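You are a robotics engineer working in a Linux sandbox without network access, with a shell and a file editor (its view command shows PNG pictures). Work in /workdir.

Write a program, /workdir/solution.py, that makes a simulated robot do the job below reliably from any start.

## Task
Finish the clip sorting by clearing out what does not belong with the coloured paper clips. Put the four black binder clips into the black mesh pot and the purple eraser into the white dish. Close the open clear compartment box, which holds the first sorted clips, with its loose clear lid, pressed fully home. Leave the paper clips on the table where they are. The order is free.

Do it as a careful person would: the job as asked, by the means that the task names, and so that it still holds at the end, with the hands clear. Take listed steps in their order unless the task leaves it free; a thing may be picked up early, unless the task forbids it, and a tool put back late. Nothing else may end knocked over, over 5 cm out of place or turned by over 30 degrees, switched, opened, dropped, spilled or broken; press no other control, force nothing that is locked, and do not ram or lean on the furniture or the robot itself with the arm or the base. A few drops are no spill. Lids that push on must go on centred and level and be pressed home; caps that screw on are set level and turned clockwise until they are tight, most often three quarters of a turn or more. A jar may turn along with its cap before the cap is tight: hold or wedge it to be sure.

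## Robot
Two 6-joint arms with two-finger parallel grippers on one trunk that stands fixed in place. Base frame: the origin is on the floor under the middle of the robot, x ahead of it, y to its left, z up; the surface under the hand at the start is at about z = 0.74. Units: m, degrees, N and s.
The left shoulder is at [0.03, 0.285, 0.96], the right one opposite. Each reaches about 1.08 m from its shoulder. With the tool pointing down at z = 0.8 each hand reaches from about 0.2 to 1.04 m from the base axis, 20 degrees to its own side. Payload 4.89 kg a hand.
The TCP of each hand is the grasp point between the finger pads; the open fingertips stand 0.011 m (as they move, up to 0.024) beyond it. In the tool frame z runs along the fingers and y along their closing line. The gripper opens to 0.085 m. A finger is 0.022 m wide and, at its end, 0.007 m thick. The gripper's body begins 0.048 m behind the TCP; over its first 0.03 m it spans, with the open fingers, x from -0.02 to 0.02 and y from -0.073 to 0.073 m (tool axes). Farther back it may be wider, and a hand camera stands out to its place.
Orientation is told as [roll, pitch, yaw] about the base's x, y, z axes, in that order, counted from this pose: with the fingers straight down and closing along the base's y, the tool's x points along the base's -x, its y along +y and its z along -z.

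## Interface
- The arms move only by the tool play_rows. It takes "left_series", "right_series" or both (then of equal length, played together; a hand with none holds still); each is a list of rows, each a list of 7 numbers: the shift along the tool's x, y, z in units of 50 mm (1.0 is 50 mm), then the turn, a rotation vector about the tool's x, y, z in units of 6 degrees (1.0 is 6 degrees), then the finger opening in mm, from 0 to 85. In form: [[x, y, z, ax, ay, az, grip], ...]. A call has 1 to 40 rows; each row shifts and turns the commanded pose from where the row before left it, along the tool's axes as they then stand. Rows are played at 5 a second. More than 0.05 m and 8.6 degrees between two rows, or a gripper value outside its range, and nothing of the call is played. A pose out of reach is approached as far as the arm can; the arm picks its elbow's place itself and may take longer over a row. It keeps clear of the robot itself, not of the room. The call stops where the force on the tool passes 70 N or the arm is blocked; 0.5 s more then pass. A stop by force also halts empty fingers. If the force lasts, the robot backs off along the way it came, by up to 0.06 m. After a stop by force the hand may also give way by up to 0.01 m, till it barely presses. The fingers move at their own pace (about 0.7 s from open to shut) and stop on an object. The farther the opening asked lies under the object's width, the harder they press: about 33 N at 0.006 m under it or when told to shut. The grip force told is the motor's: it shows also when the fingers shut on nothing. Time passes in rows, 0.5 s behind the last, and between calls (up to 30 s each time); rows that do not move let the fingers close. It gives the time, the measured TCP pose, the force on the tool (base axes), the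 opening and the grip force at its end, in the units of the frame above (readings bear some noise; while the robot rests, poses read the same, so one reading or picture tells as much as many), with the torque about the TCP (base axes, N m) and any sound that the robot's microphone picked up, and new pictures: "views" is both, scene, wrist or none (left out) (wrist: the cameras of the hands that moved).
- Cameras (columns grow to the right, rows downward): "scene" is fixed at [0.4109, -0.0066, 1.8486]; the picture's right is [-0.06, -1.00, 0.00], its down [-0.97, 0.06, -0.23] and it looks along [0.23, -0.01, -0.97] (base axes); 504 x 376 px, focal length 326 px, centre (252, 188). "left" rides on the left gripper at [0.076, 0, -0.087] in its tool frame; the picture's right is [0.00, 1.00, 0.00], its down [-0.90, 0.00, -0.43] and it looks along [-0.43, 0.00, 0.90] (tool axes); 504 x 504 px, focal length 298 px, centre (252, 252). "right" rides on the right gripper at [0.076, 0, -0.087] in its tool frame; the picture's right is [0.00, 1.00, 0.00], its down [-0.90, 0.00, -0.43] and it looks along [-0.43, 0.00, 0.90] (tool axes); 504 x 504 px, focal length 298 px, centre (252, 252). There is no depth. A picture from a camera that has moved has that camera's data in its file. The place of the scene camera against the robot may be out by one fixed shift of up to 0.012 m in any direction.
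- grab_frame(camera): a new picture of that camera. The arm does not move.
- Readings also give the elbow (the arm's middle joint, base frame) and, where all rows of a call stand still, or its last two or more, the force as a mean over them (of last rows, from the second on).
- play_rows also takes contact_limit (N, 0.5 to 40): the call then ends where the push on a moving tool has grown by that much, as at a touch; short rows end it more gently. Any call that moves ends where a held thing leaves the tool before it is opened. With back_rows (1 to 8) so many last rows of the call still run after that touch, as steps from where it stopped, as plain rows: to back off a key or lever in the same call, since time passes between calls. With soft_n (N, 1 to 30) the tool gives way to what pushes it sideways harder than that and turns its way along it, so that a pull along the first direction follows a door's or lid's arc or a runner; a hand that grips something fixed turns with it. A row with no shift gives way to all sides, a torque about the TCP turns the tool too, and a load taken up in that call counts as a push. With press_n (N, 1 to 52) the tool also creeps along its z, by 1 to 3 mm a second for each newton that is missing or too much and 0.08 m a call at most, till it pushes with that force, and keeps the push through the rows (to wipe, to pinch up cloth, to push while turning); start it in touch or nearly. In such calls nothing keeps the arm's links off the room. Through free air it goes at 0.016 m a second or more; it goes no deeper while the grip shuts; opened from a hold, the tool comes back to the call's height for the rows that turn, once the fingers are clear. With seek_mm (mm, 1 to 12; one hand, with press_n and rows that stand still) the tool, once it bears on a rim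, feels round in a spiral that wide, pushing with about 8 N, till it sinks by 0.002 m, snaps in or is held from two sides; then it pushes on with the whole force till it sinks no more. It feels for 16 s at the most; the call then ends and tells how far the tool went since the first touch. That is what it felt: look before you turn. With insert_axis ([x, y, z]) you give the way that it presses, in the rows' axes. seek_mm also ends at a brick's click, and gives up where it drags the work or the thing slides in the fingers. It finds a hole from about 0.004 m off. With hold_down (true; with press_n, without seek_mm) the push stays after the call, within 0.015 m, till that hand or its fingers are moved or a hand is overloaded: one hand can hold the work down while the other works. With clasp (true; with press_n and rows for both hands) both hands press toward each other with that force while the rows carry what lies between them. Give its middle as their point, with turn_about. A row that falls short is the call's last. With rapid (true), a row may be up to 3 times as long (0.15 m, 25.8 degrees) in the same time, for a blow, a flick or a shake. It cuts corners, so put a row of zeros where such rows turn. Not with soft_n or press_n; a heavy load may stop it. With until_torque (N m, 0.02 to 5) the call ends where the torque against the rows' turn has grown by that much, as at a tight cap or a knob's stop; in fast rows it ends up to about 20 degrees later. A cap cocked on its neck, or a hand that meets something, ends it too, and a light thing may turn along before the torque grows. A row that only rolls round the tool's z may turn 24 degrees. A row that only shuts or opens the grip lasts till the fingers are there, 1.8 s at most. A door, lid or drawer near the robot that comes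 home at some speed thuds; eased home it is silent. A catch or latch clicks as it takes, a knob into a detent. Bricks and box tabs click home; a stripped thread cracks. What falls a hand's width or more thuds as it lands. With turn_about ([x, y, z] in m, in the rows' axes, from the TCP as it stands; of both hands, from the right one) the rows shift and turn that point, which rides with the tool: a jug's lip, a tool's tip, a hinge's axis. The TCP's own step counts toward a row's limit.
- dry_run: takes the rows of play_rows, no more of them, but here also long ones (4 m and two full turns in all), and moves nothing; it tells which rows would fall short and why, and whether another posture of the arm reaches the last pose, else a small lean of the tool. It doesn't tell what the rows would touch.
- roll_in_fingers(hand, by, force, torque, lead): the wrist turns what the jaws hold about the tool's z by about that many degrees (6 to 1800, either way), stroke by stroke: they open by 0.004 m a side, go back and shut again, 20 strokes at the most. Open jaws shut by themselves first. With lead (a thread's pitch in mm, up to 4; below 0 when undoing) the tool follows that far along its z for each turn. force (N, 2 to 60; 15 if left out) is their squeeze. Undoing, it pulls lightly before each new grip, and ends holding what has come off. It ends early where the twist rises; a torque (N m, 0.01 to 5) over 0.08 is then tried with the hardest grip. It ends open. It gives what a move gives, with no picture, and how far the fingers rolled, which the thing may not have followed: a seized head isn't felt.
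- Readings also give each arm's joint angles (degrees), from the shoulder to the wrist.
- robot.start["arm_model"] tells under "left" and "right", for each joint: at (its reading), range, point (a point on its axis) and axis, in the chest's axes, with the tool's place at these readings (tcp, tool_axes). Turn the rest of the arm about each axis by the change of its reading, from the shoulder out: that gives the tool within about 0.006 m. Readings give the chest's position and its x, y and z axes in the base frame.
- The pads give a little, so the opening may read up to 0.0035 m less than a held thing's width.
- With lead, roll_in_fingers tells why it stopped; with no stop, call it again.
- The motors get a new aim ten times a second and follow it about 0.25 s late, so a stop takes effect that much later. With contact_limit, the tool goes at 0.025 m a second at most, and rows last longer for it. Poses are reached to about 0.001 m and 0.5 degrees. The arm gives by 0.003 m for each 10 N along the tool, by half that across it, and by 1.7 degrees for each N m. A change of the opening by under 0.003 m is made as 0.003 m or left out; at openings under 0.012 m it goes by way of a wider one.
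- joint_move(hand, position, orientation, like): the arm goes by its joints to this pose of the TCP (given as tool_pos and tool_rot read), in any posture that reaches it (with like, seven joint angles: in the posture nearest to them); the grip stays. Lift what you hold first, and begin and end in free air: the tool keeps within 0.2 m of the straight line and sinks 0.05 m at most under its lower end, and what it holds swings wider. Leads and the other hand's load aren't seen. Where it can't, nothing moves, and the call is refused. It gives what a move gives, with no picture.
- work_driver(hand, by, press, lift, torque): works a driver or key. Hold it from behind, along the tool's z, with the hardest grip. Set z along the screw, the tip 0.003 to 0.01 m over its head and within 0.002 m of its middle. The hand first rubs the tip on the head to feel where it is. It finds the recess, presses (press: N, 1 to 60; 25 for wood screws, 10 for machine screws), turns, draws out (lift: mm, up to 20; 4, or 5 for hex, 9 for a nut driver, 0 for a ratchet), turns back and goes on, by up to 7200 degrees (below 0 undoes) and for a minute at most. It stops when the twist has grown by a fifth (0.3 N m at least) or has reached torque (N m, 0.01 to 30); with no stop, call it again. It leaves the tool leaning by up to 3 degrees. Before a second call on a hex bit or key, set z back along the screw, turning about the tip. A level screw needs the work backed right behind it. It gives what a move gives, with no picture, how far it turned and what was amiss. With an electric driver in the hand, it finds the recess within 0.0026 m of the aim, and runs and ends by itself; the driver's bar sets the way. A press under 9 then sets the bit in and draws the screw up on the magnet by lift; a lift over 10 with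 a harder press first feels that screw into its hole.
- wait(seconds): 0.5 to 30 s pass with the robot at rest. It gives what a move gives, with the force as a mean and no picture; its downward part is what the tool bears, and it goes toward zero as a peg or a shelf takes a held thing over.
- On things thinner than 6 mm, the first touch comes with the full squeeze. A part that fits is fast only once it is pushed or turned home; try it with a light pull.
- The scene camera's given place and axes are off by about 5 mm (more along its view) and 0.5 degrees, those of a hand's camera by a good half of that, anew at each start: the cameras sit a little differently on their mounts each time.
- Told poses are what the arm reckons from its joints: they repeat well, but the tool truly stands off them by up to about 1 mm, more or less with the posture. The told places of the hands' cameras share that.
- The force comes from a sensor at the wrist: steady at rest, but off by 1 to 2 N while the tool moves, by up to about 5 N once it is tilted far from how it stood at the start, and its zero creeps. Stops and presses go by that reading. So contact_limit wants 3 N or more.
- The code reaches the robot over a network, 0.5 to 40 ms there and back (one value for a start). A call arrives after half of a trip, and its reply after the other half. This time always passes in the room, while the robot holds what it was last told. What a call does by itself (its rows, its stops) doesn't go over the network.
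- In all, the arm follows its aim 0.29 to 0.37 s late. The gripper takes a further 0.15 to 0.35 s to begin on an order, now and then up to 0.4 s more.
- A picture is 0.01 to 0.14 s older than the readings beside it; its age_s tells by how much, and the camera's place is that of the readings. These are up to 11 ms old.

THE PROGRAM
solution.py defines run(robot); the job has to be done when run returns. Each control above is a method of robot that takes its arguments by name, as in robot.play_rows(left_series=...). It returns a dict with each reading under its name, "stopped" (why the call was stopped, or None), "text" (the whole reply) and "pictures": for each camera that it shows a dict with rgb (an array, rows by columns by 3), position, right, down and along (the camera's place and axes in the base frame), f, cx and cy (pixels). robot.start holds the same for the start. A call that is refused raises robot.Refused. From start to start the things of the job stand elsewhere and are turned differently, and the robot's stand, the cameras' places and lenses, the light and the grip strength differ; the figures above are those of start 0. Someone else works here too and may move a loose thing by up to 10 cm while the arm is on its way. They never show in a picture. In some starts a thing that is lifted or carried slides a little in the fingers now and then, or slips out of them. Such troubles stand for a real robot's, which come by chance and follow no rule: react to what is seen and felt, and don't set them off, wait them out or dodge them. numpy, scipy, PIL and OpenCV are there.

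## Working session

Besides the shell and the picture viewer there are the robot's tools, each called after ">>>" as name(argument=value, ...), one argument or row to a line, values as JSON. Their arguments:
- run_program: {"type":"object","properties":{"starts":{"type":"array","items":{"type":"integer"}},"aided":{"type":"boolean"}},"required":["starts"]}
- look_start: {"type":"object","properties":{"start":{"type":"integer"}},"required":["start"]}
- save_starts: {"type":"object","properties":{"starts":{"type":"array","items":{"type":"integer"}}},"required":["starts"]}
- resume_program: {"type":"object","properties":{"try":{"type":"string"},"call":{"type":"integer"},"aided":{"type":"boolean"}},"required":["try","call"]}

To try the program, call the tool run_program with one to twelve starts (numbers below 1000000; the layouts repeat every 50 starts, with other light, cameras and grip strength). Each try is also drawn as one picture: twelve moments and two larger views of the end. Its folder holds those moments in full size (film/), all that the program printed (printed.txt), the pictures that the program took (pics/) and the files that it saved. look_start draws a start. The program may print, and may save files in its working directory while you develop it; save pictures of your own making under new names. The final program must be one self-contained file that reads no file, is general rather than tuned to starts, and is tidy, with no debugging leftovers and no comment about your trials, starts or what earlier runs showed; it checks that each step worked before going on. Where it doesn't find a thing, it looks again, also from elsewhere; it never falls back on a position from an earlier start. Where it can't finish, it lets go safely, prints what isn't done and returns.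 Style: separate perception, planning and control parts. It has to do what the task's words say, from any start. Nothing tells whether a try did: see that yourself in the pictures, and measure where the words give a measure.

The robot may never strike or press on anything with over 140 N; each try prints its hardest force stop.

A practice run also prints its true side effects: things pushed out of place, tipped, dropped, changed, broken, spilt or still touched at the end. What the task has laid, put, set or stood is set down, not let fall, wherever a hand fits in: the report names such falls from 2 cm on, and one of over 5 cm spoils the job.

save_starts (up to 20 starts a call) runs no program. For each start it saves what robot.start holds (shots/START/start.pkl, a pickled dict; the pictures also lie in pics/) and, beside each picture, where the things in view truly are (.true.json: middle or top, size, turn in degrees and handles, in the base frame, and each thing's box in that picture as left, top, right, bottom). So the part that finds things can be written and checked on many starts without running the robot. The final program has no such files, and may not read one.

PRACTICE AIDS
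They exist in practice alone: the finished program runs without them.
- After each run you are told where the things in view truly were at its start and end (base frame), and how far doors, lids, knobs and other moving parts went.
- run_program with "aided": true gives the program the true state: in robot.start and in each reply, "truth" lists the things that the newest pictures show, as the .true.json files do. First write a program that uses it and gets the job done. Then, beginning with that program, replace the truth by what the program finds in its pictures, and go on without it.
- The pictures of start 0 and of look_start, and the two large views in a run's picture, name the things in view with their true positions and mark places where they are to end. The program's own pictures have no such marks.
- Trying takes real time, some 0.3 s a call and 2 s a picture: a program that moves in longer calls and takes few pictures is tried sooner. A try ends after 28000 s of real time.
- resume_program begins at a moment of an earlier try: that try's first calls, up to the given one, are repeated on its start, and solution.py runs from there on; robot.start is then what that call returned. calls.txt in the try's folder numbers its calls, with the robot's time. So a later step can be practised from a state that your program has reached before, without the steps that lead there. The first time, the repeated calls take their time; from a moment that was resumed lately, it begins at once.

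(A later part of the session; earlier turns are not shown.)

```bash
cd /workdir; cat src/a_head.py src/b_models.py src/c1_view.py
```

```text
"""Clip sorting: lid onto the box, binder clips into the pot, eraser into the dish.

The parts are: models (shapes of the things and of the hand), perception (pictures
to poses), planning (poses to grasps and paths), control (paths to robot calls) and
the job, which ties them together and checks every step.
Lengths are in metres and angles in radians, in the robot's base frame.
"""
import re
from contextlib import suppress
from copy import copy
from dataclasses import dataclass, field, replace
from functools import cached_property, partial, reduce
from itertools import combinations, product

import cv2
import numpy as np
from scipy import ndimage, optimize
from scipy.spatial import ConvexHull
from scipy.spatial.transform import Rotation

# ======================================================================== models

TABLE = 0.74
UP = np.array([0.0, 0.0, 1.0])
FULL_OPENING = 0.085


def unit(v):
    return v / np.linalg.norm(v, axis=-1, keepdims=True)


def turn(rotvec):
    return Rotation.from_rotvec(rotvec).as_matrix()


def yawed(angle):
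    return turn(np.multiply.outer(angle, UP))


def angle_between(a, b):
    return Rotation.from_matrix(a.T @ b).magnitude()


def box_distance(aside, above):
    """Signed distance to an upright solid, from how far a point is beside it and above it."""
    return np.hypot(aside.clip(0), above.clip(0)) + np.maximum(aside, above).clip(None, 0)


@dataclass
class Pose:
    """A place and the axes there, as the columns of rot."""
    pos: np.ndarray
    rot: np.ndarray

    def apply(self, points):
        return np.asarray(points) @ self.rot.T + self.pos

    def __matmul__(self, other):
        return Pose(self.apply(other.pos), self.rot @ other.rot)

    def inverse(self):
        return Pose(-self.rot.T @ self.pos, self.rot.T)

    def shifted(self, shift):
        return Pose(self.pos + shift, self.rot)

    def raised(self, height):
        return self.shifted(height * UP)


STILL = Pose(np.zeros(3), np.eye(3))


def cuboid(xs, ys, zs):
    return np.array(list(product(xs, ys, zs)))


def circle(radius, z, count=48, closed=False):
    a = np.arange(count + closed) * 2 * np.pi / count
    return np.column_stack([radius * np.cos(a), radius * np.sin(a), np.full(len(a), z)])


def rectangle(length, width, z):
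    return cuboid([-length / 2, length / 2], [-width / 2, width / 2], [z])[[0, 1, 3, 2, 0]]


def strokes(*polylines):
    """Start and end points of all the straight pieces of some lines."""
    return np.vstack([np.repeat(np.array(line, float), 2, axis=0)[1:-1] for line in polylines])


@dataclass
class Cue:
    """A part of a thing that shows in pictures: a convex solid by its corners, or thin lines as strokes."""
    evidence: str               # the View's map in which it stands out
    points: np.ndarray
    solid: bool = True
    weight: float = 1.0
    coarseness: float = 1.0     # widens the strip that is compared across its edges
    sleeve: bool = False        # a solid of which only the faces around the x axis show

    def shown_to(self, eye):
        if not self.sleeve:
            return self.points
        facing = (np.sign(self.points) * (eye - self.points))[:, 1:].max(1)
        return self.points[facing >= min(0, np.median(facing))]


@dataclass
class Grip:
    """Where a thing can be pinched, in its own frame."""
    point: tuple
    axis: tuple
    width: float
    cost: float = 0.0


@dataclass(eq=False)
class Shape:
    """A kind of thing, in its own frame."""
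    name: str
    points: np.ndarray          # corners that span it
    cues: list
    posts: list                 # (point, radius) of upright cylinders that cover it
    yaws: np.ndarray            # the turns on the table that are worth telling apart
    least_score: float = 0.6    # how well the cues must fit for the thing to count as seen
    rests: list = field(default_factory=lambda: [np.eye(3)])   # the ways it can lie, likeliest first
    grips: list = field(default_factory=list)
    body: ConvexHull = None     # the part that the fingers pinch
    uniform: bool = False       # its first cue fills its outline evenly
    downhill: tuple = (0, 0, 0)     # the way in which its top slopes down, if it does

    def lying(self, xy, yaw, rest=0):
        rot = yawed(yaw) @ self.rests[rest]
        return Pose(np.array([*xy, TABLE - (self.points @ rot[2]).min()]), rot)

    def settled(self, pose):
        """The way of lying on the table that is nearest to a pose."""
        rest = np.argmax([abs(pose.rot[2] @ rest[2]) for rest in self.rests])
        ahead = pose.rot @ self.rests[rest][0]
        return self.lying(pose.pos[:2], np.arctan2(ahead[1], ahead[0]), rest)


POT_RADIUS, POT_INNER_RADIUS, POT_HEIGHT = 0.040, 0.037, 0.098
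DISH_RADIUS, DISH_HEIGHT = 0.039, 0.025
DISH_PROFILE = ([0.021, DISH_RADIUS], [0.003, DISH_HEIGHT])     # radii and heights of its inner face
BOX_LENGTH, BOX_WIDTH, BOX_HEIGHT = 0.093, 0.055, 0.021
LID_LENGTH, LID_WIDTH, LID_HEIGHT = 0.097, 0.059, 0.006
LID_DEPTH = 0.0048              # of the hollow under its top
LID_HOME = 0.017                # height of the underside of a lid that is pressed home
SCALE_LENGTH, SCALE_WIDTH, SCALE_HEIGHT = 0.12, 0.11, 0.021
CLIP_COUNT = 4

CLIP_BODY = np.vstack([cuboid([-0.009], [-0.016, 0.016], [-0.008, 0.008]),
                       cuboid([0.011], [-0.016, 0.016], [-0.003, 0.003])])
CLIP_HANDLES = strokes([(0.018, -0.0055, 0), (0.038, -0.006, 0), (0.041, -0.003, 0),
                        (0.041, 0.003, 0), (0.038, 0.006, 0), (0.018, 0.0055, 0)])
CLIP = Shape(
    "binder clip", np.vstack([CLIP_BODY, cuboid([0.042], [-0.006, 0.006], [-0.001, 0.001])]),
    cues=[Cue("colourless", CLIP_BODY), Cue("black", CLIP_BODY, weight=0.5),
          Cue("wiry", CLIP_HANDLES, solid=False, weight=0.7)],
    posts=[((0, -0.006, 0), 0.013), ((0, 0.006, 0), 0.013), ((0.033, 0, 0), 0.009)],
    yaws=np.radians(np.arange(0, 360, 15)),
    rests=[turn([0, 0.14, 0]), turn([0, -np.pi / 2, 0]), turn([np.pi / 2, 0, 0])],
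    grips=[Grip((0.002, 0, z), (0, 1, 0), 0.032, cost=250 * abs(z)) for z in (0, -0.008, 0.008)]
    + [Grip((-0.004, y, 0), (0, 0, 1), 0.016, cost=100 * abs(y)) for y in (0, -0.012, 0.012)],
    body=ConvexHull(CLIP_BODY), uniform=True, downhill=(1, 0, 0))
ERASER_BODY = cuboid([-0.031, 0.031], [-0.011, 0.011], [-0.006, 0.006])
ERASER = Shape(
    "eraser", ERASER_BODY,
    cues=[Cue("purple", cuboid([-0.029, 0.006], [-0.0105, 0.0105], [-0.006, 0.006]), sleeve=True),
          Cue("purple_or_white", cuboid([-0.029, 0.031], [-0.0105, 0.0105], [-0.006, 0.006]))],
    posts=[((x, 0, 0), 0.014) for x in (-0.02, 0, 0.02)],
    yaws=CLIP.yaws,
    rests=[np.eye(3), turn([np.pi / 2, 0, 0])],
    grips=[Grip((x, 0, 0), axis, width, cost=40 * abs(x))
           for axis, width in (((0, 1, 0), 0.022), ((0, 0, 1), 0.012)) for x in (0, -0.01, 0.01)]
    + [Grip((0, 0, 0), (1, 0, 0), 0.062, cost=1.0)],
    body=ConvexHull(ERASER_BODY))
POT = Shape(
    "pot", np.vstack([circle(POT_RADIUS, 0, 12), circle(POT_RADIUS, POT_HEIGHT, 12)]),
    cues=[Cue("colourless", strokes(circle(0.039, POT_HEIGHT - 0.002, closed=True)), solid=False, coarseness=2.0),
          Cue("colourless", circle(0.041, 0.005), weight=0.5)],
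    posts=[((0, 0, 0), POT_RADIUS)], yaws=np.zeros(1), least_score=0.5)
DISH = Shape(
    "dish", np.vstack([circle(0.022, 0, 12), circle(DISH_RADIUS, DISH_HEIGHT, 12)]),
    cues=[Cue("white", np.vstack([circle(0.021, 0), circle(0.04, DISH_HEIGHT - 0.0015)]))],
    posts=[((0, 0, 0), DISH_RADIUS)], yaws=np.zeros(1))
BOX = Shape(
    "box", np.vstack([rectangle(BOX_LENGTH, BOX_WIDTH, z)[:4] for z in (0, BOX_HEIGHT)]),
    cues=[Cue("light_lines", strokes(rectangle(0.0915, 0.0538, 0.02)), solid=False),
          Cue("light_lines", np.vstack([cuboid([-0.044, 0.044], [0], [0.02]),
                                        cuboid([-0.0153, 0.0153], [-0.025, 0.025], [0.02])]), solid=False),
          Cue("light_lines", strokes(rectangle(0.09, 0.052, 0.001)), solid=False, weight=0.5)],
    posts=[(point, 0.018) for point in cuboid([-0.032, 0, 0.032], [-0.013, 0.013], [0])]
    + [(point, 0.008) for point in cuboid([-0.042, 0.042], [-0.023, 0.023], [0])],
    yaws=np.radians(np.arange(0, 180, 4)))
LID = Shape(
    "lid", np.vstack([rectangle(LID_LENGTH, LID_WIDTH, z)[:4] for z in (0, LID_HEIGHT)]),
    cues=[Cue("light_lines", strokes(rectangle(0.0948, 0.0572, z)), solid=False) for z in (0.005, 0.001)],
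    posts=BOX.posts, yaws=BOX.yaws)
SCALE_BODY = np.vstack([rectangle(SCALE_LENGTH, SCALE_WIDTH, z)[:4] for z in (0, SCALE_HEIGHT)])
SCALE = Shape(
    "scale", SCALE_BODY, cues=[Cue("colourless", SCALE_BODY - [0, 0, 0.001])],
    posts=[(point, 0.017) for point in cuboid(np.linspace(-0.045, 0.045, 5), np.linspace(-0.04, 0.04, 5), [0])]
    + [(point, 0.007) for point in cuboid([-0.054, 0.054], [-0.049, 0.049], [0])],
    yaws=np.radians(np.arange(0, 180, 6)), least_score=0.75, uniform=True)


@dataclass(eq=False)
class Thing:
    shape: Shape
    pose: Pose
    score: float = 0.0

    @property
    def xy(self):
        return self.pose.pos[:2]

    @property
    def points(self):
        return self.pose.apply(self.shape.points)

    def distance(self, other):
        return np.linalg.norm(self.xy - other.xy)

    def offset(self, other):
        """How far any of its points is from the same point of the thing in another pose."""
        return np.linalg.norm(self.points - other.points, axis=1).max()

    def bears(self, other):
        """Whether the middle of another thing is over this one."""
        x, y, z = self.pose.inverse().apply(other.pose.pos)
        length, width, height = self.shape.points.max(0)
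        return abs(x) < length and abs(y) < width and z > height

    def posts(self):
        """Rows of x, y, radius and top."""
        top = self.points[:, 2].max()
        return [[*self.pose.apply(point)[:2], radius, top] for point, radius in self.shape.posts]


def tip_reach(opening):
    """How far the fingertips stand beyond the TCP: they swing on links as they close."""
    return np.sqrt(0.0575 ** 2 - (opening / 2 - 0.0056) ** 2) - 0.033


def hand_blocks(opening):
    """Corners of convex blocks that make up what the hand's camera sees of the hand."""
    half, tip = opening / 2, tip_reach(opening)
    pad = cuboid([-0.0115, 0.0115], [half, half + 0.0095], [tip - 0.04, tip + 0.0005])
    links = np.vstack([cuboid([-0.015, 0.015], [half + 0.005, half + 0.012], [tip - 0.036]),
                       cuboid([-0.015, 0.015], [half + 0.028], [tip - 0.045]),
                       cuboid([-0.02, 0.02], [0.006, 0.064 + half / 4], [-0.066])])
    palm = cuboid([0, 0.025], [-0.045, 0.045], [-0.075, -0.054])
    return [pad, pad * [1, -1, 1], links, links * [1, -1, 1], palm]


def finger_balls(opening):
    """Rows of x, y, z and radius that cover the fingers' ends, in the tool frame."""
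    half, tip = opening / 2, tip_reach(opening)
    pads = [(x, half + 0.004, tip - back, 0.004) for x in (-0.007, 0.007) for back in (0.004, 0.018, 0.032)]
    one = np.array(pads + [(0, half + 0.007, tip - back, 0.007) for back in (0.012, 0.026)])
    return np.vstack([one, one * [1, -1, 1, 1]])


def tips_depth(rot, opening):
    """How far the lowest point of the fingers lies under the TCP."""
    balls = finger_balls(opening)
    return (balls[:, 3] - balls[:, :3] @ rot[2]).max()


def hand_balls(opening):
    """Rows of x, y, z and radius that cover the rest of the hand and its camera."""
    half, tip = opening / 2, tip_reach(opening)
    knuckle, crank = np.array([half + 0.016, tip - 0.052]), np.array([0.05 + half / 5, -0.07])
    one = np.array([(0, *point, 0.015) for point in np.linspace(knuckle, crank, 3)])
    middle = [(0, 0, -0.07, 0.028), (0, 0, -0.1, 0.04), (0, 0, -0.14, 0.04), (0, 0, -0.19, 0.045),
              (0.078, 0, -0.102, 0.03), (0.055, 0, -0.13, 0.03)]
    return np.vstack([one, one * [1, -1, 1, 1], middle])


# ==================================================================== perception

CELL = 0.002                                # size of a pixel in maps of the table
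MAP_CORNER, MAP_SIZE = np.array([0.1, -0.8]), (600, 800)
MAP_POINTS = np.dstack([*(MAP_CORNER[:, None, None] + CELL * np.indices(MAP_SIZE)), np.full(MAP_SIZE, TABLE)])


def blur(image, sigma):
    return cv2.GaussianBlur(np.float32(image), (0, 0), sigma)


def sample(image, uv):
    """Values of an image between its pixels; zero outside it."""
    rows = np.float32(uv).reshape(-1, uv.shape[-2], 2)
    return cv2.remap(image, rows, None, cv2.INTER_LINEAR).reshape(uv.shape[:-1])


def ramp(values, start, end):
    return np.clip((values - start) / (end - start), 0, 1)


def disc(radius):
    return cv2.getStructuringElement(cv2.MORPH_ELLIPSE, (2 * round(radius) + 1,) * 2)


@dataclass
class Camera:
    """A pinhole camera; its axes are the picture's right, its down and the line of sight."""
    pose: Pose
    focal: float
    centre: np.ndarray

    def project(self, points):
        local = (points - self.pose.pos) @ self.pose.rot
        return self.centre + self.focal * local[..., :2] / np.maximum(local[..., 2:], 1e-3)

    def on_plane(self, uv, height):
        ray = ((uv - self.centre) / self.focal) @ self.pose.rot[:, :2].T + self.pose.rot[:, 2]
        return self.pose.pos + ray * (height - self.pose.pos[2]) / np.minimum(ray[..., 2:], -0.05)

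    def scale(self, point):
        """Pixels to the metre at a point."""
        return self.focal / max((point - self.pose.pos) @ self.pose.rot[:, 2], 0.03)

    def remounted(self, error):
        """The camera as it truly sits, given the shift and turn of its mount."""
        return Camera(self.pose @ Pose(error[:3], turn(error[3:])), self.focal, self.centre)


class View:
    """A picture from a hand's camera."""

    def __init__(self, picture, tool, opening):
        axes = np.column_stack([picture["right"], picture["down"], picture["along"]])
        self.told = Camera(Pose(np.array(picture["position"]), Rotation.from_matrix(axes).as_matrix()),
                           picture["f"], np.array([picture["cx"], picture["cy"]]) - 0.5)
        self.camera, self.tool, self.opening = self.told, tool, opening
        self.rgb = np.asarray(picture["rgb"], np.uint8)
        self.level = 0.0        # how high over the table things are looked for

    def corrected(self, mount_error):
        self.camera = self.told.remounted(mount_error)
        self.__dict__.pop("clear", None)
        return self

    def silhouette(self, points):
        mask = np.zeros(self.rgb.shape[:2], np.uint8)
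        return cv2.fillConvexPoly(mask, cv2.convexHull(np.int32(self.camera.project(points).round())), 1) > 0

    @cached_property
    def clear(self):
        """1 where the hand itself is not in the way."""
        hand = np.any([self.silhouette(self.tool.apply(block)) for block in hand_blocks(self.opening)], axis=0)
        return np.float32(~ndimage.binary_dilation(hand, iterations=2))

    def without(self, *things):
        """The same view, with what some things cover of it left out."""
        mask = np.zeros(self.rgb.shape[:2], np.uint8)
        for thing in things:
            for cue in thing.shape.cues:
                uv = np.int32(self.camera.project(thing.pose.apply(cue.points)).round())
                if cue.solid:
                    cv2.fillConvexPoly(mask, cv2.convexHull(uv), 1)
                else:
                    cv2.polylines(mask, list(uv.reshape(-1, 2, 2)), False, 1)
        view = copy(self)
        view.clear = self.clear * (1 - cv2.dilate(mask, disc(3)))
        return view

    def atop(self, thing):
        """The same view, for finding what lies on a grey thing. There, dark has to stand in for colourless."""
        view = copy(self)
        view.level = thing.points[:, 2].max() - TABLE
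        ground = cv2.morphologyEx(self.high, cv2.MORPH_CLOSE, disc(0.015 * self.camera.scale(thing.pose.pos)))
        view.colourless = view.black = ramp(self.high / (ground + 5), 0.8, 0.5)
        return view

    def from_above(self, image, points=MAP_POINTS):
        """An image laid out on a grid of points."""
        return sample(image, self.camera.project(points))

    @cached_property
    def pixels_per_mm(self):
        return self.camera.scale(self.camera.on_plane(self.camera.centre, TABLE)) / 1000

    @property
    def low(self):
        return blur(self.rgb, 0.6).min(2)

    @property
    def high(self):
        return blur(self.rgb, 0.6).max(2)

    def _relative(self, tone):
        """A tone over its usual level on the table nearby."""
        step = max(round(6 * self.pixels_per_mm), 3)
        coarse, clear = tone[step // 2::step, step // 2::step], self.clear[step // 2::step, step // 2::step] > 0
        coarse = np.where(clear, coarse, np.percentile(coarse[clear], 60))
        return tone / (5 + cv2.resize(np.float32(cv2.medianBlur(np.uint8(coarse), 31)), tone.shape[::-1]))

    def _ridges(self, image, operation):
        return cv2.morphologyEx(image, operation, disc(max(2.5 * self.pixels_per_mm, 2)))

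    @property
    def brightness(self):
        high = self.high
        return high / np.median(high[self.clear > 0])

    @cached_property
    def colourless(self):
        return ramp(self._relative(self.high - self.low), 0.75, 0.25)

    @cached_property
    def black(self):
        return self.colourless * ramp(self.brightness, 1.0, 0.6)

    @cached_property
    def white(self):
        return ramp(self.low / (self.high + 5), 0.58, 0.76) * ramp(self.brightness, 0.55, 0.9)

    @cached_property
    def purple(self):
        red, green, blue = np.moveaxis(blur(self.rgb, 0.8), 2, 0)
        return ramp((red - green) / (blue + 20), -0.04, 0.04) * ramp((blue - green) / (blue + 20), 0.05, 0.3)

    @cached_property
    def purple_or_white(self):
        return np.maximum(self.purple, self.white)

    @cached_property
    def light_lines(self):
        return np.tanh(self._ridges(self.low, cv2.MORPH_TOPHAT) / 35)

    @cached_property
    def wiry(self):
        return np.maximum(self.light_lines, np.tanh(5 * self._ridges(self.brightness, cv2.MORPH_BLACKHAT)))

    def grain(self, sigma):
        """The table's texture at one scale, seen from above, and where it is in sight."""
        seen = self.from_above(cv2.erode(self.clear, disc(6), borderValue=0))
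        shade = seen * self.from_above(np.log(np.float32(self.rgb[..., :2]).mean(2) + 10))
        fine, coarse = (blur(shade, s) / (blur(seen, s) + 1e-4) for s in (sigma, 3 * sigma))
        return np.tanh((fine - coarse) / 0.02) * seen, seen


def likeness(first, second, sigma):
    """Local correlation of two views' grain."""
    (a, a_seen), (b, b_seen) = first, second
    both = a_seen * b_seen
    power = np.sqrt(blur(a * a * both, sigma) * blur(b * b * both, sigma)) + 0.01
    return both * (blur(both, sigma) > 0.6) * blur(a * b * both, sigma) / power


def mount_error(views):
    """How a camera sits off its told place: the error that makes its views of the table agree."""
    spread = np.array([0.003] * 3 + [0.005] * 3)
    error = np.zeros(6)
    for sigma in (3.5, 2.0, 1.2, 0.9):
        grains = [view.corrected(error).grain(sigma) for view in views]
        pairs = []
        for (a, first), (b, second) in combinations(zip(views, grains), 2):
            weight = likeness(first, second, 4 + 3 * sigma)[::4, ::4] - 0.2
            if (weight > 0).any():
                pairs.append((a, b, first[0], second[0], MAP_POINTS[::4, ::4][weight > 0], weight[weight > 0]))

        def read(view, grain, points, trial):
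            uv = view.told.remounted(trial).project(points)
            return sample(grain, ((view.camera.on_plane(uv, TABLE)[:, :2] - MAP_CORNER) / CELL)[:, ::-1])

        def misfit(trial):
            return np.concatenate([weight * (read(a, first, points, trial) - read(b, second, points, trial))
                                   for a, b, first, second, points, weight in pairs] + [trial / spread])

        def slopes(trial):
            return np.column_stack([(misfit(trial + d) - misfit(trial - d)) / (2 * d.sum())
                                    for d in np.diag(spread / 5)])

        error = optimize.least_squares(misfit, error, slopes, x_scale=spread, max_nfev=6).x
    return error
```

```bash
cd /workdir; cat src/c2_fit.py src/c3_table.py; cat dev/trace.py dev/x_scale.py dev/lib.py
```

```text
# Offsets across an edge or a thin line, and the weights of what is seen there.
EDGE_PROFILE = np.array([(-0.004, -0.002, -0.0007, 0.0007, 0.002, 0.004), (0.25, 0.35, 0.4, -0.4, -0.35, -0.25)])
LINE_PROFILE = np.array([(-0.0025, -0.0005, 0, 0.0005, 0.0025), (-0.4, 0.25, 0.5, 0.25, -0.4)])
STENCIL_REACH = 44                          # in cells


def probes(cue, pose, camera, count=64):
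    """Pixels across the cue's edges or lines, and the weights that make a contrast of what they show."""
    uv = camera.project(pose.apply(cue.shown_to((camera.pose.pos - pose.pos) @ pose.rot)))
    if cue.solid:
        starts = uv[cv2.convexHull(np.float32(uv), returnPoints=False)[:, 0]]
        steps = np.roll(starts, -1, axis=0) - starts
    else:
        starts, steps = uv[::2], uv[1::2] - uv[::2]
    lengths = np.hypot(*steps.T) + 1e-9
    ends = lengths.cumsum()
    travelled = (np.arange(count) + 0.5) * ends[-1] / count
    piece = np.searchsorted(ends, travelled)
    along = steps[piece] / lengths[piece, None]
    spots = starts[piece] + along * (travelled - ends[piece] + lengths[piece])[:, None]
    offsets, weights = EDGE_PROFILE if cue.solid else LINE_PROFILE
    offsets = offsets * cue.coarseness * max(camera.scale(pose.apply(cue.points[0])), 1000)
    return spots + offsets[:, None, None] * along[:, ::-1] * [1, -1], weights


def agreement(shape, pose, views, shifts=np.zeros((1, 3)), enough=0.3):
    """How much of the shape's cues shows with enough contrast, for each of some small shifts of the pose."""
    contrast = seen = np.zeros(len(shifts))
    for view, cue in product(views, shape.cues):
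        uv, weights = probes(cue, pose, view.camera)
        middle = pose.apply(cue.points).mean(0)
        uv = uv + (view.camera.project(middle + shifts) - view.camera.project(middle))[:, None, None]
        clear = sample(view.clear, uv).min(1)
        shown = np.tanh(weights @ sample(getattr(view, cue.evidence), uv) / enough)
        contrast = contrast + cue.weight * (clear * shown).mean(1)
        seen = seen + cue.weight * clear.mean(1)
    return contrast / np.maximum(seen, 0.6 * sum(cue.weight for cue in shape.cues))


def refine(shape, pose, views, freedoms, stiffness=0.0, evaluations=150):
    """The best pose nearby. Each freedom is a typical shift and turn about the thing's origin."""
    def moved(amounts):
        step = amounts @ freedoms
        return Pose(pose.pos + step[:3], turn(step[3:]) @ pose.rot)

    def misfit(amounts):
        return stiffness * amounts @ amounts - agreement(shape, moved(amounts), views, enough=1.0)[0]

    simplex = np.vstack([np.zeros(len(freedoms)), np.eye(len(freedoms))])
    result = optimize.minimize(misfit, simplex[0], method="Nelder-Mead",
                               options=dict(initial_simplex=simplex, maxfev=evaluations, xatol=0.03, fatol=1e-3))
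    return Thing(shape, moved(result.x), agreement(shape, moved(result.x), views)[0])


def sliding(shape, step):
    """The freedoms of a thing that lies on the table."""
    freedoms = np.diag([step, step, 0, 0, 0, step / np.linalg.norm(shape.points[:, :2], axis=1).max()])
    return freedoms[[0, 1, 5] if len(shape.yaws) > 1 else [0, 1]]


def vetted(thing, views):
    """Caps the score of an evenly filled shape by how much its inside stands out from its surroundings."""
    if thing.shape.uniform and views:
        cue, inside, around = thing.shape.cues[0], [], []
        for view in views:
            outline, scale = np.uint8(view.silhouette(thing.pose.apply(cue.points))), view.camera.scale(thing.pose.pos)
            ring = cv2.dilate(outline, disc(0.009 * scale)) - cv2.dilate(outline, disc(0.003 * scale))
            inside += list(getattr(view, cue.evidence)[view.clear * cv2.erode(outline, disc(0.0015 * scale)) > 0])
            around += list(getattr(view, cue.evidence)[view.clear * ring > 0])
        thing.score = min(thing.score, np.mean(inside or 0) - np.mean(around or 0) + 0.05)
    return thing


def showing(views, shape, pose, count=3):
    """The views that show most of a thing at a pose, and largest."""
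    shares = np.array([sample(view.clear, view.camera.project(pose.apply(shape.points))).mean() for view in views])
    worth = shares ** 3 * [view.camera.scale(pose.pos) for view in views]
    return [views[i] for i in np.argsort(-worth)[:count] if shares[i] > 0.2 and worth[i] > 0.3 * worth.max()]


def corroborated(thing, views):
    """Scores a fit by the three views that show it best, each of which may be out by a little."""
    if len(views) > 1 and thing.score > 0.35:
        shifts = cuboid(*[np.linspace(-0.002, 0.002, 9)] * 2, [0])
        scores = [0.4] * 3
        for view in showing(views, thing.shape, thing.pose, 6):
            fit = Thing(thing.shape, thing.pose, agreement(thing.shape, thing.pose, [view], shifts).max())
            scores.append(vetted(fit, [view]).score)
        thing.score = np.mean(sorted(scores)[-3:])
    return thing


def stencil(cue, pose):
    """What a cue looks like from straight above, as a filter for maps of the table."""
    far_above = Pose(100 * UP, np.array([[0.0, 1, 0], [1, 0, 0], [0, 0, -1]]))
    uv, weights = probes(cue, pose, Camera(far_above, 100 / CELL, np.full(2, STENCIL_REACH)), 256)
    uv = (uv + uv.mean(0)) / 2
    kernel = np.zeros((2 * STENCIL_REACH + 1,) * 2, np.float32)
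    np.add.at(kernel, tuple(np.int32(uv.round()).T[::-1]), cue.weight * weights / 256)
    return blur(kernel, 0.7)


def likely_spots(shape, views, window, count):
    """The places in a window of the table where the shape's plan fits best, each with its turns, best first."""
    points, maps = MAP_POINTS[window], []
    for cue in shape.cues:
        heights = shape.lying((0, 0), 0).apply(cue.points)[:, 2]
        level = points + UP * (0.3 * heights.min() + 0.7 * heights.max() - TABLE + views[0].level)
        seen = sum(view.from_above(view.clear, level) for view in views)
        maps.append(sum(view.from_above(view.clear * getattr(view, cue.evidence), level) for view in views)
                    / np.maximum(seen, 1))
    stencils = np.array([[stencil(cue, shape.lying((0, 0), yaw)) for cue in shape.cues] for yaw in shape.yaws])
    correlate = partial(cv2.filter2D, ddepth=-1, borderType=cv2.BORDER_CONSTANT)
    best = reduce(np.maximum, (sum(correlate(image, kernel=kernel) for image, kernel in zip(maps, kernels))
                               for kernels in stencils))
    peaks = np.argwhere((best == cv2.dilate(best, disc(8))) & (best > 0.02))
    peaks = peaks[np.argsort(-best[tuple(peaks.T)])[:count]]
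    padded, size = np.pad(maps, [(0, 0), (STENCIL_REACH,) * 2, (STENCIL_REACH,) * 2]), stencils.shape[-1]
    fits = [(stencils * padded[:, i:i + size, j:j + size]).sum((1, 2, 3)) for i, j in peaks]
    return [(points[i, j, :2], shape.yaws[np.argsort(-fit)]) for (i, j), fit in zip(peaks, fits)]


def best_at(shape, xy, yaws, views, rest=0):
    """The best fit of a shape about a spot."""
    level, views = views[0].level, showing(views, shape, shape.lying(xy, yaws[0]))
    shifts = cuboid(*[np.linspace(-0.009, 0.009, 13)] * 2, [0])
    rough = []
    for yaw in yaws:
        pose = shape.lying(xy, yaw, rest).raised(level)
        scores = agreement(shape, pose, views, shifts)
        rough.append(Thing(shape, pose.shifted(shifts[scores.argmax()]), scores.max()))
    rough.sort(key=lambda thing: -thing.score)
    if rough[0].score < 0.5 * shape.least_score:
        return rough[0]
    return max((vetted(refine(shape, thing.pose, views, sliding(shape, 0.001)), views) for thing in rough[:2]),
               key=lambda thing: thing.score)


def best_rest(shape, xy, yaws, views):
    """The best fit about a spot; the rarer ways of lying are tried where the usual one fits only in part."""
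    best = best_at(shape, xy, yaws, views)
    if 0.6 * shape.least_score < best.score < 0.85:
        others = [best_at(shape, best.xy, yaws, views, rest) for rest in range(1, len(shape.rests))]
        best = max([best, *others], key=lambda thing: thing.score + 0.05 * (thing is best))
    return best


def search(shape, views, count, near=None, reach=0.14):
    """Things of a shape in the views, best first: anywhere, or about a place."""
    window = np.s_[:, :]
    if near is not None:
        first, last = np.int32((near - MAP_CORNER + [[-reach - 0.05], [reach + 0.05]]) / CELL).clip(0)
        window = np.s_[first[0]:last[0], first[1]:last[1]]
    found = [corroborated(best_rest(shape, xy, yaws if shape.grips else yaws[:6], views), views)
             for xy, yaws in likely_spots(shape, views, window, count)]
    distinct = []
    for thing in sorted(found, key=lambda thing: -thing.score):
        if thing.score > shape.least_score and all(thing.distance(other) > 0.02 for other in distinct):
            distinct.append(thing)
    return distinct


def search_atop(shape, views, scale):
    """Things of a shape that lie on the scale. They have to fit well, since its keys and display fit in part."""
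    views = [view.atop(scale) for view in showing(views, SCALE, scale.pose, 6)]
    found = search(shape, views, 4, near=scale.xy, reach=0.02) if views else []
    return [thing for thing in found if scale.bears(thing) and thing.score > shape.least_score + 0.1]


def propped_lids(yaw):
    """Places and axes, in the box's frame, of a lid that slopes from its rim to the table or lies on top of it.

    On top, the side that overhangs sinks until the hollow of the lid meets the rim.
    """
    x, y, _ = cuboid(np.arange(-0.099, 0.1, 0.003), np.arange(-0.081, 0.082, 0.003), [0]).T
    beyond = np.column_stack([abs(x) - BOX_LENGTH / 2, abs(y) - BOX_WIDTH / 2])
    out = beyond.max(1).clip(0)
    downhill = np.eye(3)[np.where(out > 0, beyond.argmax(1), 1)] * np.sign(np.column_stack([x, y, 0 * x]))
    reach = abs(downhill @ yawed(yaw)) @ [LID_LENGTH / 2, LID_WIDTH / 2, 0]
    sunk = LID_DEPTH / (BOX_WIDTH - abs(y).clip(0, 0.02)) * ramp(abs(y), 0.001, 0.005)
    slope = np.where(out > 0, np.arctan2(BOX_HEIGHT - 0.001, out + reach), sunk)
    pos = np.column_stack([x, y, BOX_HEIGHT - 0.0015 - out * np.tan(slope)])
    rot = turn(slope[:, None] * np.cross(UP, downhill)) @ yawed(yaw)
    return pos[out <= reach], rot[out <= reach]


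def lid_on_box(box, views):
    """The best fit of a lid that has fallen onto the box."""
    near = showing(views, BOX, box.pose, 6)
    lines = [np.tanh(3 * blur(view.clear * view.light_lines, 0.001 * view.camera.scale(box.pose.pos))) for view in near]
    corners = rectangle(0.095, 0.057, LID_HEIGHT / 2)
    outline = np.linspace(corners[:-1], corners[1:], 8, endpoint=False).reshape(-1, 3)
    rough = []
    for pos, rot in map(propped_lids, LID.yaws):
        points = box.pose.apply(outline @ rot.transpose(0, 2, 1) + pos[:, None])
        scores = sum((view.from_above(image, points).mean(1) for view, image in zip(near, lines)), np.zeros(len(pos)))
        rough += [Thing(LID, box.pose @ Pose(pos[i], rot[i]), scores[i]) for i in np.argsort(-scores)[:60]]
    rough.sort(key=lambda lid: -lid.score)
    fits = []
    while rough and len(fits) < 8:
        fits.append(refine(LID, rough[0].pose, near, np.diag([0.0015] * 3 + [0.05, 0.03, 0.03]), 0.005, 400))
        rough = [lid for lid in rough if lid.offset(rough[0]) > 0.008]
    return corroborated(max(fits, key=lambda fit: fit.score), views)


def find_again(thing, views, others):
    """A known thing where it was, or else where it has been moved to; None if the views do not show it."""
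    shape = thing.shape
    views = [view.without(*others) for view in views]
    there = showing(views, shape, thing.pose)
    stayed = max((vetted(refine(shape, thing.pose.shifted(shift), there, sliding(shape, 0.001)), there)
                  for shift in best_shifts(thing, there, np.eye(3)[:2])), key=lambda fit: fit.score)
    if stayed.score > 0.8:
        return stayed
    moved = [fit for fit in search(shape, views, 4, near=thing.xy) if fit.score > stayed.score + 0.08]
    if moved:
        return moved[0]
    return stayed if stayed.score > shape.least_score - 0.08 else None


def best_shifts(thing, views, axes, reach=0.008):
    """No shift, and the one along the given axes that makes a thing fit best."""
    steps = np.linspace(-reach, reach, 17)
    shifts = np.array(list(product(steps, repeat=len(axes)))) @ axes
    return [np.zeros(3), shifts[agreement(thing.shape, thing.pose, views, shifts).argmax()]]


def pot_in_place(pot, view):
    """Whether a view from the pot's mouth shows it where it was; if the fingers hide its rim, by its foot alone."""
    shifts = cuboid(*[np.linspace(-0.008, 0.008, 9)] * 2, [0])
    foot = replace(POT, cues=POT.cues[1:])
    return any(agreement(shape, pot.pose, [view], shifts).max() > POT.least_score for shape in (POT, foot))


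def eraser_lies_in(dish, views):
    """Whether the eraser's sleeve shows in the dish, with nothing of it to speak of beyond the rim."""
    offsets = cuboid(*[np.arange(-0.06, 0.06, 0.001)] * 2, [0])
    points = dish.pose.pos + 0.029 * UP + offsets
    inside = np.linalg.norm(offsets, axis=1) < DISH_RADIUS
    for view in showing(views, DISH, dish.pose):
        purple = view.from_above(view.clear * view.purple, points) > 0.5
        if purple[inside].sum() > max(200, 3 * purple[~inside].sum()):
            return True
    return False


def find_in_hand(load, view):
    """How a held thing sits in the fingers now: it can slide along the pads and turn between them."""
    x, y, z = view.tool.rot.T
    held = Thing(load.shape, view.tool @ load.pose)
    none = np.zeros(3)
    freedoms = np.array([[*(0.002 * x), *none], [*(0.001 * y), *none], [*(0.0007 * z), *none],
                         [*none, *(0.02 * y)], [*none, *(0.01 * z)]])
    fits = [refine(held.shape, held.pose.shifted(shift), [view], freedoms, stiffness=0.002, evaluations=250)
            for shift in best_shifts(held, [view], x[None], reach=0.012)]
    best = max(fits, key=lambda fit: fit.score)
    return Thing(load.shape, view.tool.inverse() @ best.pose, best.score)


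ROOM_CELL, ROOM_POINTS = 5 * CELL, MAP_POINTS[::5, ::5]
TALLEST = 0.44                              # nothing on the table is taken to be taller
GRAIN_BLEED = 0.035                         # how far matching grain seems to go on past the foot of a tall thing


@dataclass
class TableMap:
    """What a survey tells of the table, on a grid of ROOM_CELL."""
    room: np.ndarray            # signed distance to where tall things may stand
    bare: np.ndarray            # distance to the nearest untracked thing on the table, or to its edge

    @staticmethod
    def cells(points):
        """Grid coordinates of points, one array for each axis."""
        return np.moveaxis((points[..., :2] - MAP_CORNER) / ROOM_CELL, -1, 0)

    def unmark(self, things):
        """Leaves out what is tracked by itself."""
        free = self.bare > 0
        for *xy, radius, _ in (post for thing in things for post in thing.posts()):
            free |= np.linalg.norm(ROOM_POINTS[..., :2] - xy, axis=2) < radius + 0.012
        self.bare = ndimage.distance_transform_edt(free) * ROOM_CELL

    def bare_around(self, points):
        return ndimage.map_coordinates(self.bare, self.cells(points), order=1)

    def room_around(self, points):
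        aside = ndimage.map_coordinates(self.room, self.cells(points), order=1, mode="nearest")
        return box_distance(aside, points[..., 2] - TABLE - TALLEST)


def map_table(surveys):
    """Maps the table from each camera's views.

    Where two views agree on the grain, they see the table's top, and both lines of sight to it are free.
    So is the robot's own place in front of the table. Small gaps in between are taken for low things.
    """
    tops = np.full(ROOM_POINTS.shape[:2], np.inf)
    top_seen, plain, sightings = np.zeros((3, *tops.shape))
    shares = np.linspace(0, 1, 80)[:, None, None]
    for views in surveys:
        grains = [view.grain(1.0) for view in views]
        agreed = np.zeros((len(views), *tops.shape), bool)
        for i, j in combinations(range(len(views)), 2):
            if np.linalg.norm(views[i].camera.pose.pos - views[j].camera.pose.pos) > 0.1:
                alike = likeness(grains[i], grains[j], 7)[::5, ::5] > 0.5
                agreed[[i, j]] |= ndimage.binary_opening(alike, iterations=2)
        for view, (_, seen), sure in zip(views, grains, agreed):
            rays = (ROOM_POINTS[sure] * (1 - shares) + view.camera.pose.pos * shares).reshape(-1, 3)
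            np.minimum.at(tops, tuple(np.int32(TableMap.cells(rays).round())), rays[:, 2] - TABLE)
            marks = np.maximum.reduce([view.colourless, view.white, view.purple, view.light_lines])
            plain += (seen * (cv2.dilate(view.from_above(marks), disc(2)) < 0.6))[::5, ::5]
            sightings += seen[::5, ::5]
            top_seen += sure
    top_seen = ndimage.binary_fill_holes(ndimage.binary_closing(top_seen > 0, iterations=2))
    bare = ndimage.distance_transform_edt(top_seen & (plain > 0.5 * sightings)) * ROOM_CELL
    front = np.median(top_seen.argmax(0)[top_seen.any(0)]) if top_seen.any() else 0
    tops[:int(front) + 6] = 0
    unknown = tops > 0.25
    tall = ndimage.binary_propagation(ndimage.binary_opening(unknown, disc(6)), mask=unknown)
    room = ndimage.distance_transform_edt(~tall) - ndimage.distance_transform_edt(tall)
    return TableMap(room * ROOM_CELL - GRAIN_BLEED, bare)




# ---- development trace (not part of the final program)
import time as _time, pickle as _pickle, warnings as _w
_w.filterwarnings('ignore','Gimbal')
_log=open('log.txt','w') if False else None
def _L(*a):
    global _log
    if _log is None: _log=open('log.txt','w')
    print(*a,file=_log,flush=True)
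def _P(p): return f"{p.pos.round(4).tolist()} {Rotation.from_matrix(p.rot).as_euler('ZYX',degrees=True).round(1).tolist()}"
def _T(t): return 'None' if t is None else f"{t.shape.name} {t.score:.2f} {_P(t.pose)}"
class _Spy:
    def __init__(s,robot): s.r=robot;s.start=robot.start;s.Refused=robot.Refused;s.n=0
    def play_rows(s,**k):
        r=s.r.play_rows(**k);s.n+=1;n='left' if 'left_series' in k else 'right'
        ex=[l for l in r['text'].split('\n') if 'heard' in l]
        _L(f"  #{s.n} t{r['time_s']} {n[0]} rows{len(k[n+'_series'])} { {a:b for a,b in k.items() if 'series' not in a} or ''} {r[n+'_tool_pos']} {r[n+'_tool_rot']} w{r[n+'_gripper_width']} F{r[n+'_contact_force']} M{r[n+'_moment']} {(r['stopped'] or '')[:90]} {ex or ''}")
        return r
    def grab_frame(s,**k):
        r=s.r.grab_frame(**k);s.n+=1;_L(f"  #{s.n} pic {k['camera']}")
        for t in r.get('truth',[]):
            if t['name'] in('binder clip','eraser','box lid','compartment box','pen pot','weighing dish') and _near(t,r['pictures'][k['camera']]): _L('      truth',t['name'],t['centre'],t.get('yaw'),t.get('tilt'))
        return r
def _near(t,p): return np.linalg.norm(np.array(t['centre'])-p['position'])<0.24
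def _wrap(name,show):
    f=globals()[name]
    def g(*a,**k):
        t=_time.process_time();r=f(*a,**k);_L(name,show(r,*a),'%.1fs'%(_time.process_time()-t));return r
    globals()[name]=g
_wrap('mount_error',lambda r,*a:r.round(4).tolist())
_wrap('find_again',lambda r,t,*a:_T(r)+(' moved %s'%((r.pose.pos-t.pose.pos)*1000).round(1) if r else ''))
_wrap('find_in_hand',lambda r,l,v:_T(Thing(r.shape,v.tool@r.pose,r.score))+' slid %s %s'%(((r.pose.pos-l.pose.pos)*1000).round(1),np.degrees(Rotation.from_matrix(r.pose.rot@l.pose.rot.T).as_rotvec()).round(1)))
_wrap('plan_pick',lambda r,arms,sp,t,*a:_T(t)+' -> '+('None' if r.grasp is None else f"side {r.grasp.arm.side} w{r.grasp.width} c{r.grasp.cost:.1f}/{r.cost:.1f} axis{r.grasp.pose.rot[:,2].round(2)} relay {r.relay_spot} slide {r.slide}"))
_wrap('lid_on_box',lambda r,*a:_T(r))
_wrap('eraser_lies_in',lambda r,*a:r)
_wrap('pot_in_place',lambda r,*a:r)
_wrap('search',lambda r,sh,*a:sh.name+' '+str([(t.xy.round(2).tolist(),round(float(t.score),2)) for t in r]))
_wrap('plan_path',lambda r,*a:[p.pos.round(2).tolist() for p in r])
_ts=Job.take_stock
def _ts2(s,v):
    t=_time.process_time();_ts(s,v);_L('STOCK %.0fs'%(_time.process_time()-t),*['\n    '+_T(t) for t in s.space.things],'\n    alike',[(t.xy.round(2).tolist(),round(float(t.score),2)) for t in s.lookalikes],'in dish',s.eraser_in_dish,'out',s.clips_out)
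    _pickle.dump((s.space.table.room.astype(np.float16),s.space.table.bare.astype(np.float16)),open(f'map{s.surveys}.pkl','wb'))
    if s.surveys==1:_pickle.dump((s.space.table.room.astype(np.float16),s.space.table.bare,[h.mount_error for h in s.hands]),open('map.pkl','wb'))
Job.take_stock=_ts2
_rec=Job.recover
def _rec2(s,h):
    import sys
    if h is s.hands[0]: _L('SETBACK',sys.exc_info()[1])
    _rec(s,h)
Job.recover=_rec2
_run=run
def run(robot): _run(_Spy(robot))

_rng=np.random.default_rng();_flip=[True]
_bring=Job.bring
def _bring2(s,hand,target,deliver,hover):
    if _flip[0]:
        _flip[0]=False;scale=s.space.one(SCALE);g=hand.grasp
        for _ in range(50):
            a=_rng.uniform(0,2*np.pi);d=np.array([np.cos(a),np.sin(a)]);d=d/abs(d).max()*[0.06,0.055]*_rng.uniform(0.5,1.35)
            rot=(yawed(_rng.uniform(0,2*np.pi))@hand.pose.rot)[None];h=_rng.uniform(0.03,0.07)
            pos=set_down(g,rot,scale.xy+d,TABLE+h)
            if stay_cost(hand.arm,s.space.without(scale),pos,rot,g.opening)[0]<1: break
        else: return _bring(s,hand,target,deliver,hover)
        s.travel(hand,Pose(pos[0],rot[0]),tolerance=0.01);hand.let_go(0.015);hand.rise(0.06);hand.set_opening(0.085)
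        _L('DROP',g.load.shape.name,d.round(3),round(h,3));hand.look()
        raise Setback('dropped')
    return _bring(s,hand,target,deliver,hover)
Job.bring=_bring2
def _after(name):
    f=getattr(Job,name)
    def g(s,t): f(s,t);_flip[0]=True
    setattr(Job,name,g)
_after('clip_into_pot');_after('eraser_into_dish')
_init=Job.__init__
def _init2(s,r):
    _init(s,r);s.hands[0].snapped=True
Job.__init__=_init2
MOST_SETBACKS=10;MOST_STEPS=44;MOST_SEARCHES=2
import sys,glob,time; sys.path.insert(0,'/workdir/dev')
from common import *
from mont import mont
exec(''.join(open(f).read() for f in sorted(glob.glob('/workdir/src/*.py')) if f.split('/')[-1][0] in 'abcd'))
CAMERA_IN_TOOL=np.array([0.076,0,-0.087])
CAM_AXES=Rotation.from_matrix(np.column_stack([[0,1,0],[-0.902,0,-0.432],[-0.432,0,0.902]])).as_matrix()
def view_of(path,opening=0.085):
    p=loadpic(path)
    R=Rotation.from_matrix(np.column_stack([p['right'],p['down'],p['along']])).as_matrix()@CAM_AXES.T
    v=View(p,Pose(p['position']-R@CAMERA_IN_TOOL,R),opening);v.path=path
    return v
def thing_of(t):
    c=np.array(t['centre']);y=np.radians(t.get('yaw',0));n=t['name']
    if n=='binder clip':
        y+=np.pi/2;return Thing(CLIP,CLIP.lying(c[:2]-0.016*np.array([np.cos(y),np.sin(y)]),y))
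    sh={'eraser':ERASER,'pen pot':POT,'weighing dish':DISH,'compartment box':BOX,'box lid':LID}.get(n)
    if sh is BOX: c=c+0.003*np.array([np.cos(y),np.sin(y),0])
    return Thing(sh,sh.lying(c[:2],y)) if sh else None
def true_things(s):
    T=[x for x in map(thing_of,truth(s%50)) if x]
    if not any(t.shape is LID for t in T): T.append(Thing(LID,LID.lying(np.array([0.54,-0.06])+offset(s%50)[:2],np.pi/2)))
    T.append(Thing(SCALE,SCALE.lying(np.array([0.76,-0.285])+offset(s%50)[:2],0)))
    return T
def draw(v,things,k=2):
    im=cv2.resize(v.rgb[...,::-1],None,fx=k,fy=k,interpolation=cv2.INTER_CUBIC)
    for t in things:
        for c in t.shape.cues:
            uv=((v.camera.project(t.pose.apply(c.points))+0.5)*k-0.5)*8
            if c.solid: cv2.polylines(im,[cv2.convexHull(np.int32(uv))],True,(0,255,0),1,cv2.LINE_AA,3)
            else: cv2.polylines(im,list(np.int32(uv).reshape(-1,2,2)),False,(255,0,0),1,cv2.LINE_AA,3)
    return im
def zoom(v,t,r=0.07,n=400,others=(),bare=False):
    c=t.points.mean(0);uv=v.camera.project(c);h=v.camera.scale(c)*r;k=n/(2*h)
    im=cv2.warpAffine(v.rgb,np.array([[1/k,0,uv[0]-h],[0,1/k,uv[1]-h]]),(n,n),flags=cv2.INTER_CUBIC|cv2.WARP_INVERSE_MAP)[...,::-1].copy()
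    for q in (() if bare else (t,*others)):
        for c in q.shape.cues:
            p=(v.camera.project(q.pose.apply(c.points))-uv+h)*k*8
            if c.solid: cv2.polylines(im,[cv2.convexHull(np.int32(p))],True,(0,255,0),1,cv2.LINE_AA,3)
            else: cv2.polylines(im,list(np.int32(p).reshape(-1,2,2)),False,(255,0,0),1,cv2.LINE_AA,3)
    return im
def u8(a,k=255): return (np.asarray(a)*k).clip(0,255).astype(np.uint8)
import pickle,os,re
def survey_views(run,k=0):
    """k-th survey of a trace run"""
    d='/workdir/runs/'+run;L=open(d+'/log.txt').read().split('\n')
    pics=sorted(f for f in glob.glob(d+'/pics/*.png') if not f.split('/')[-1].startswith('000'))
    idx=[i for i,l in enumerate(L) if ' pic ' in l];me=pickle.load(open(d+'/map.pkl','rb'))[2]
    end=[i for i,l in enumerate(L) if l.startswith('STOCK')][k]
    fs=[f for f,i in zip(pics,idx) if i<end][-16:]
    return [view_of(f).corrected(me['right' in f]) for f in fs]
```

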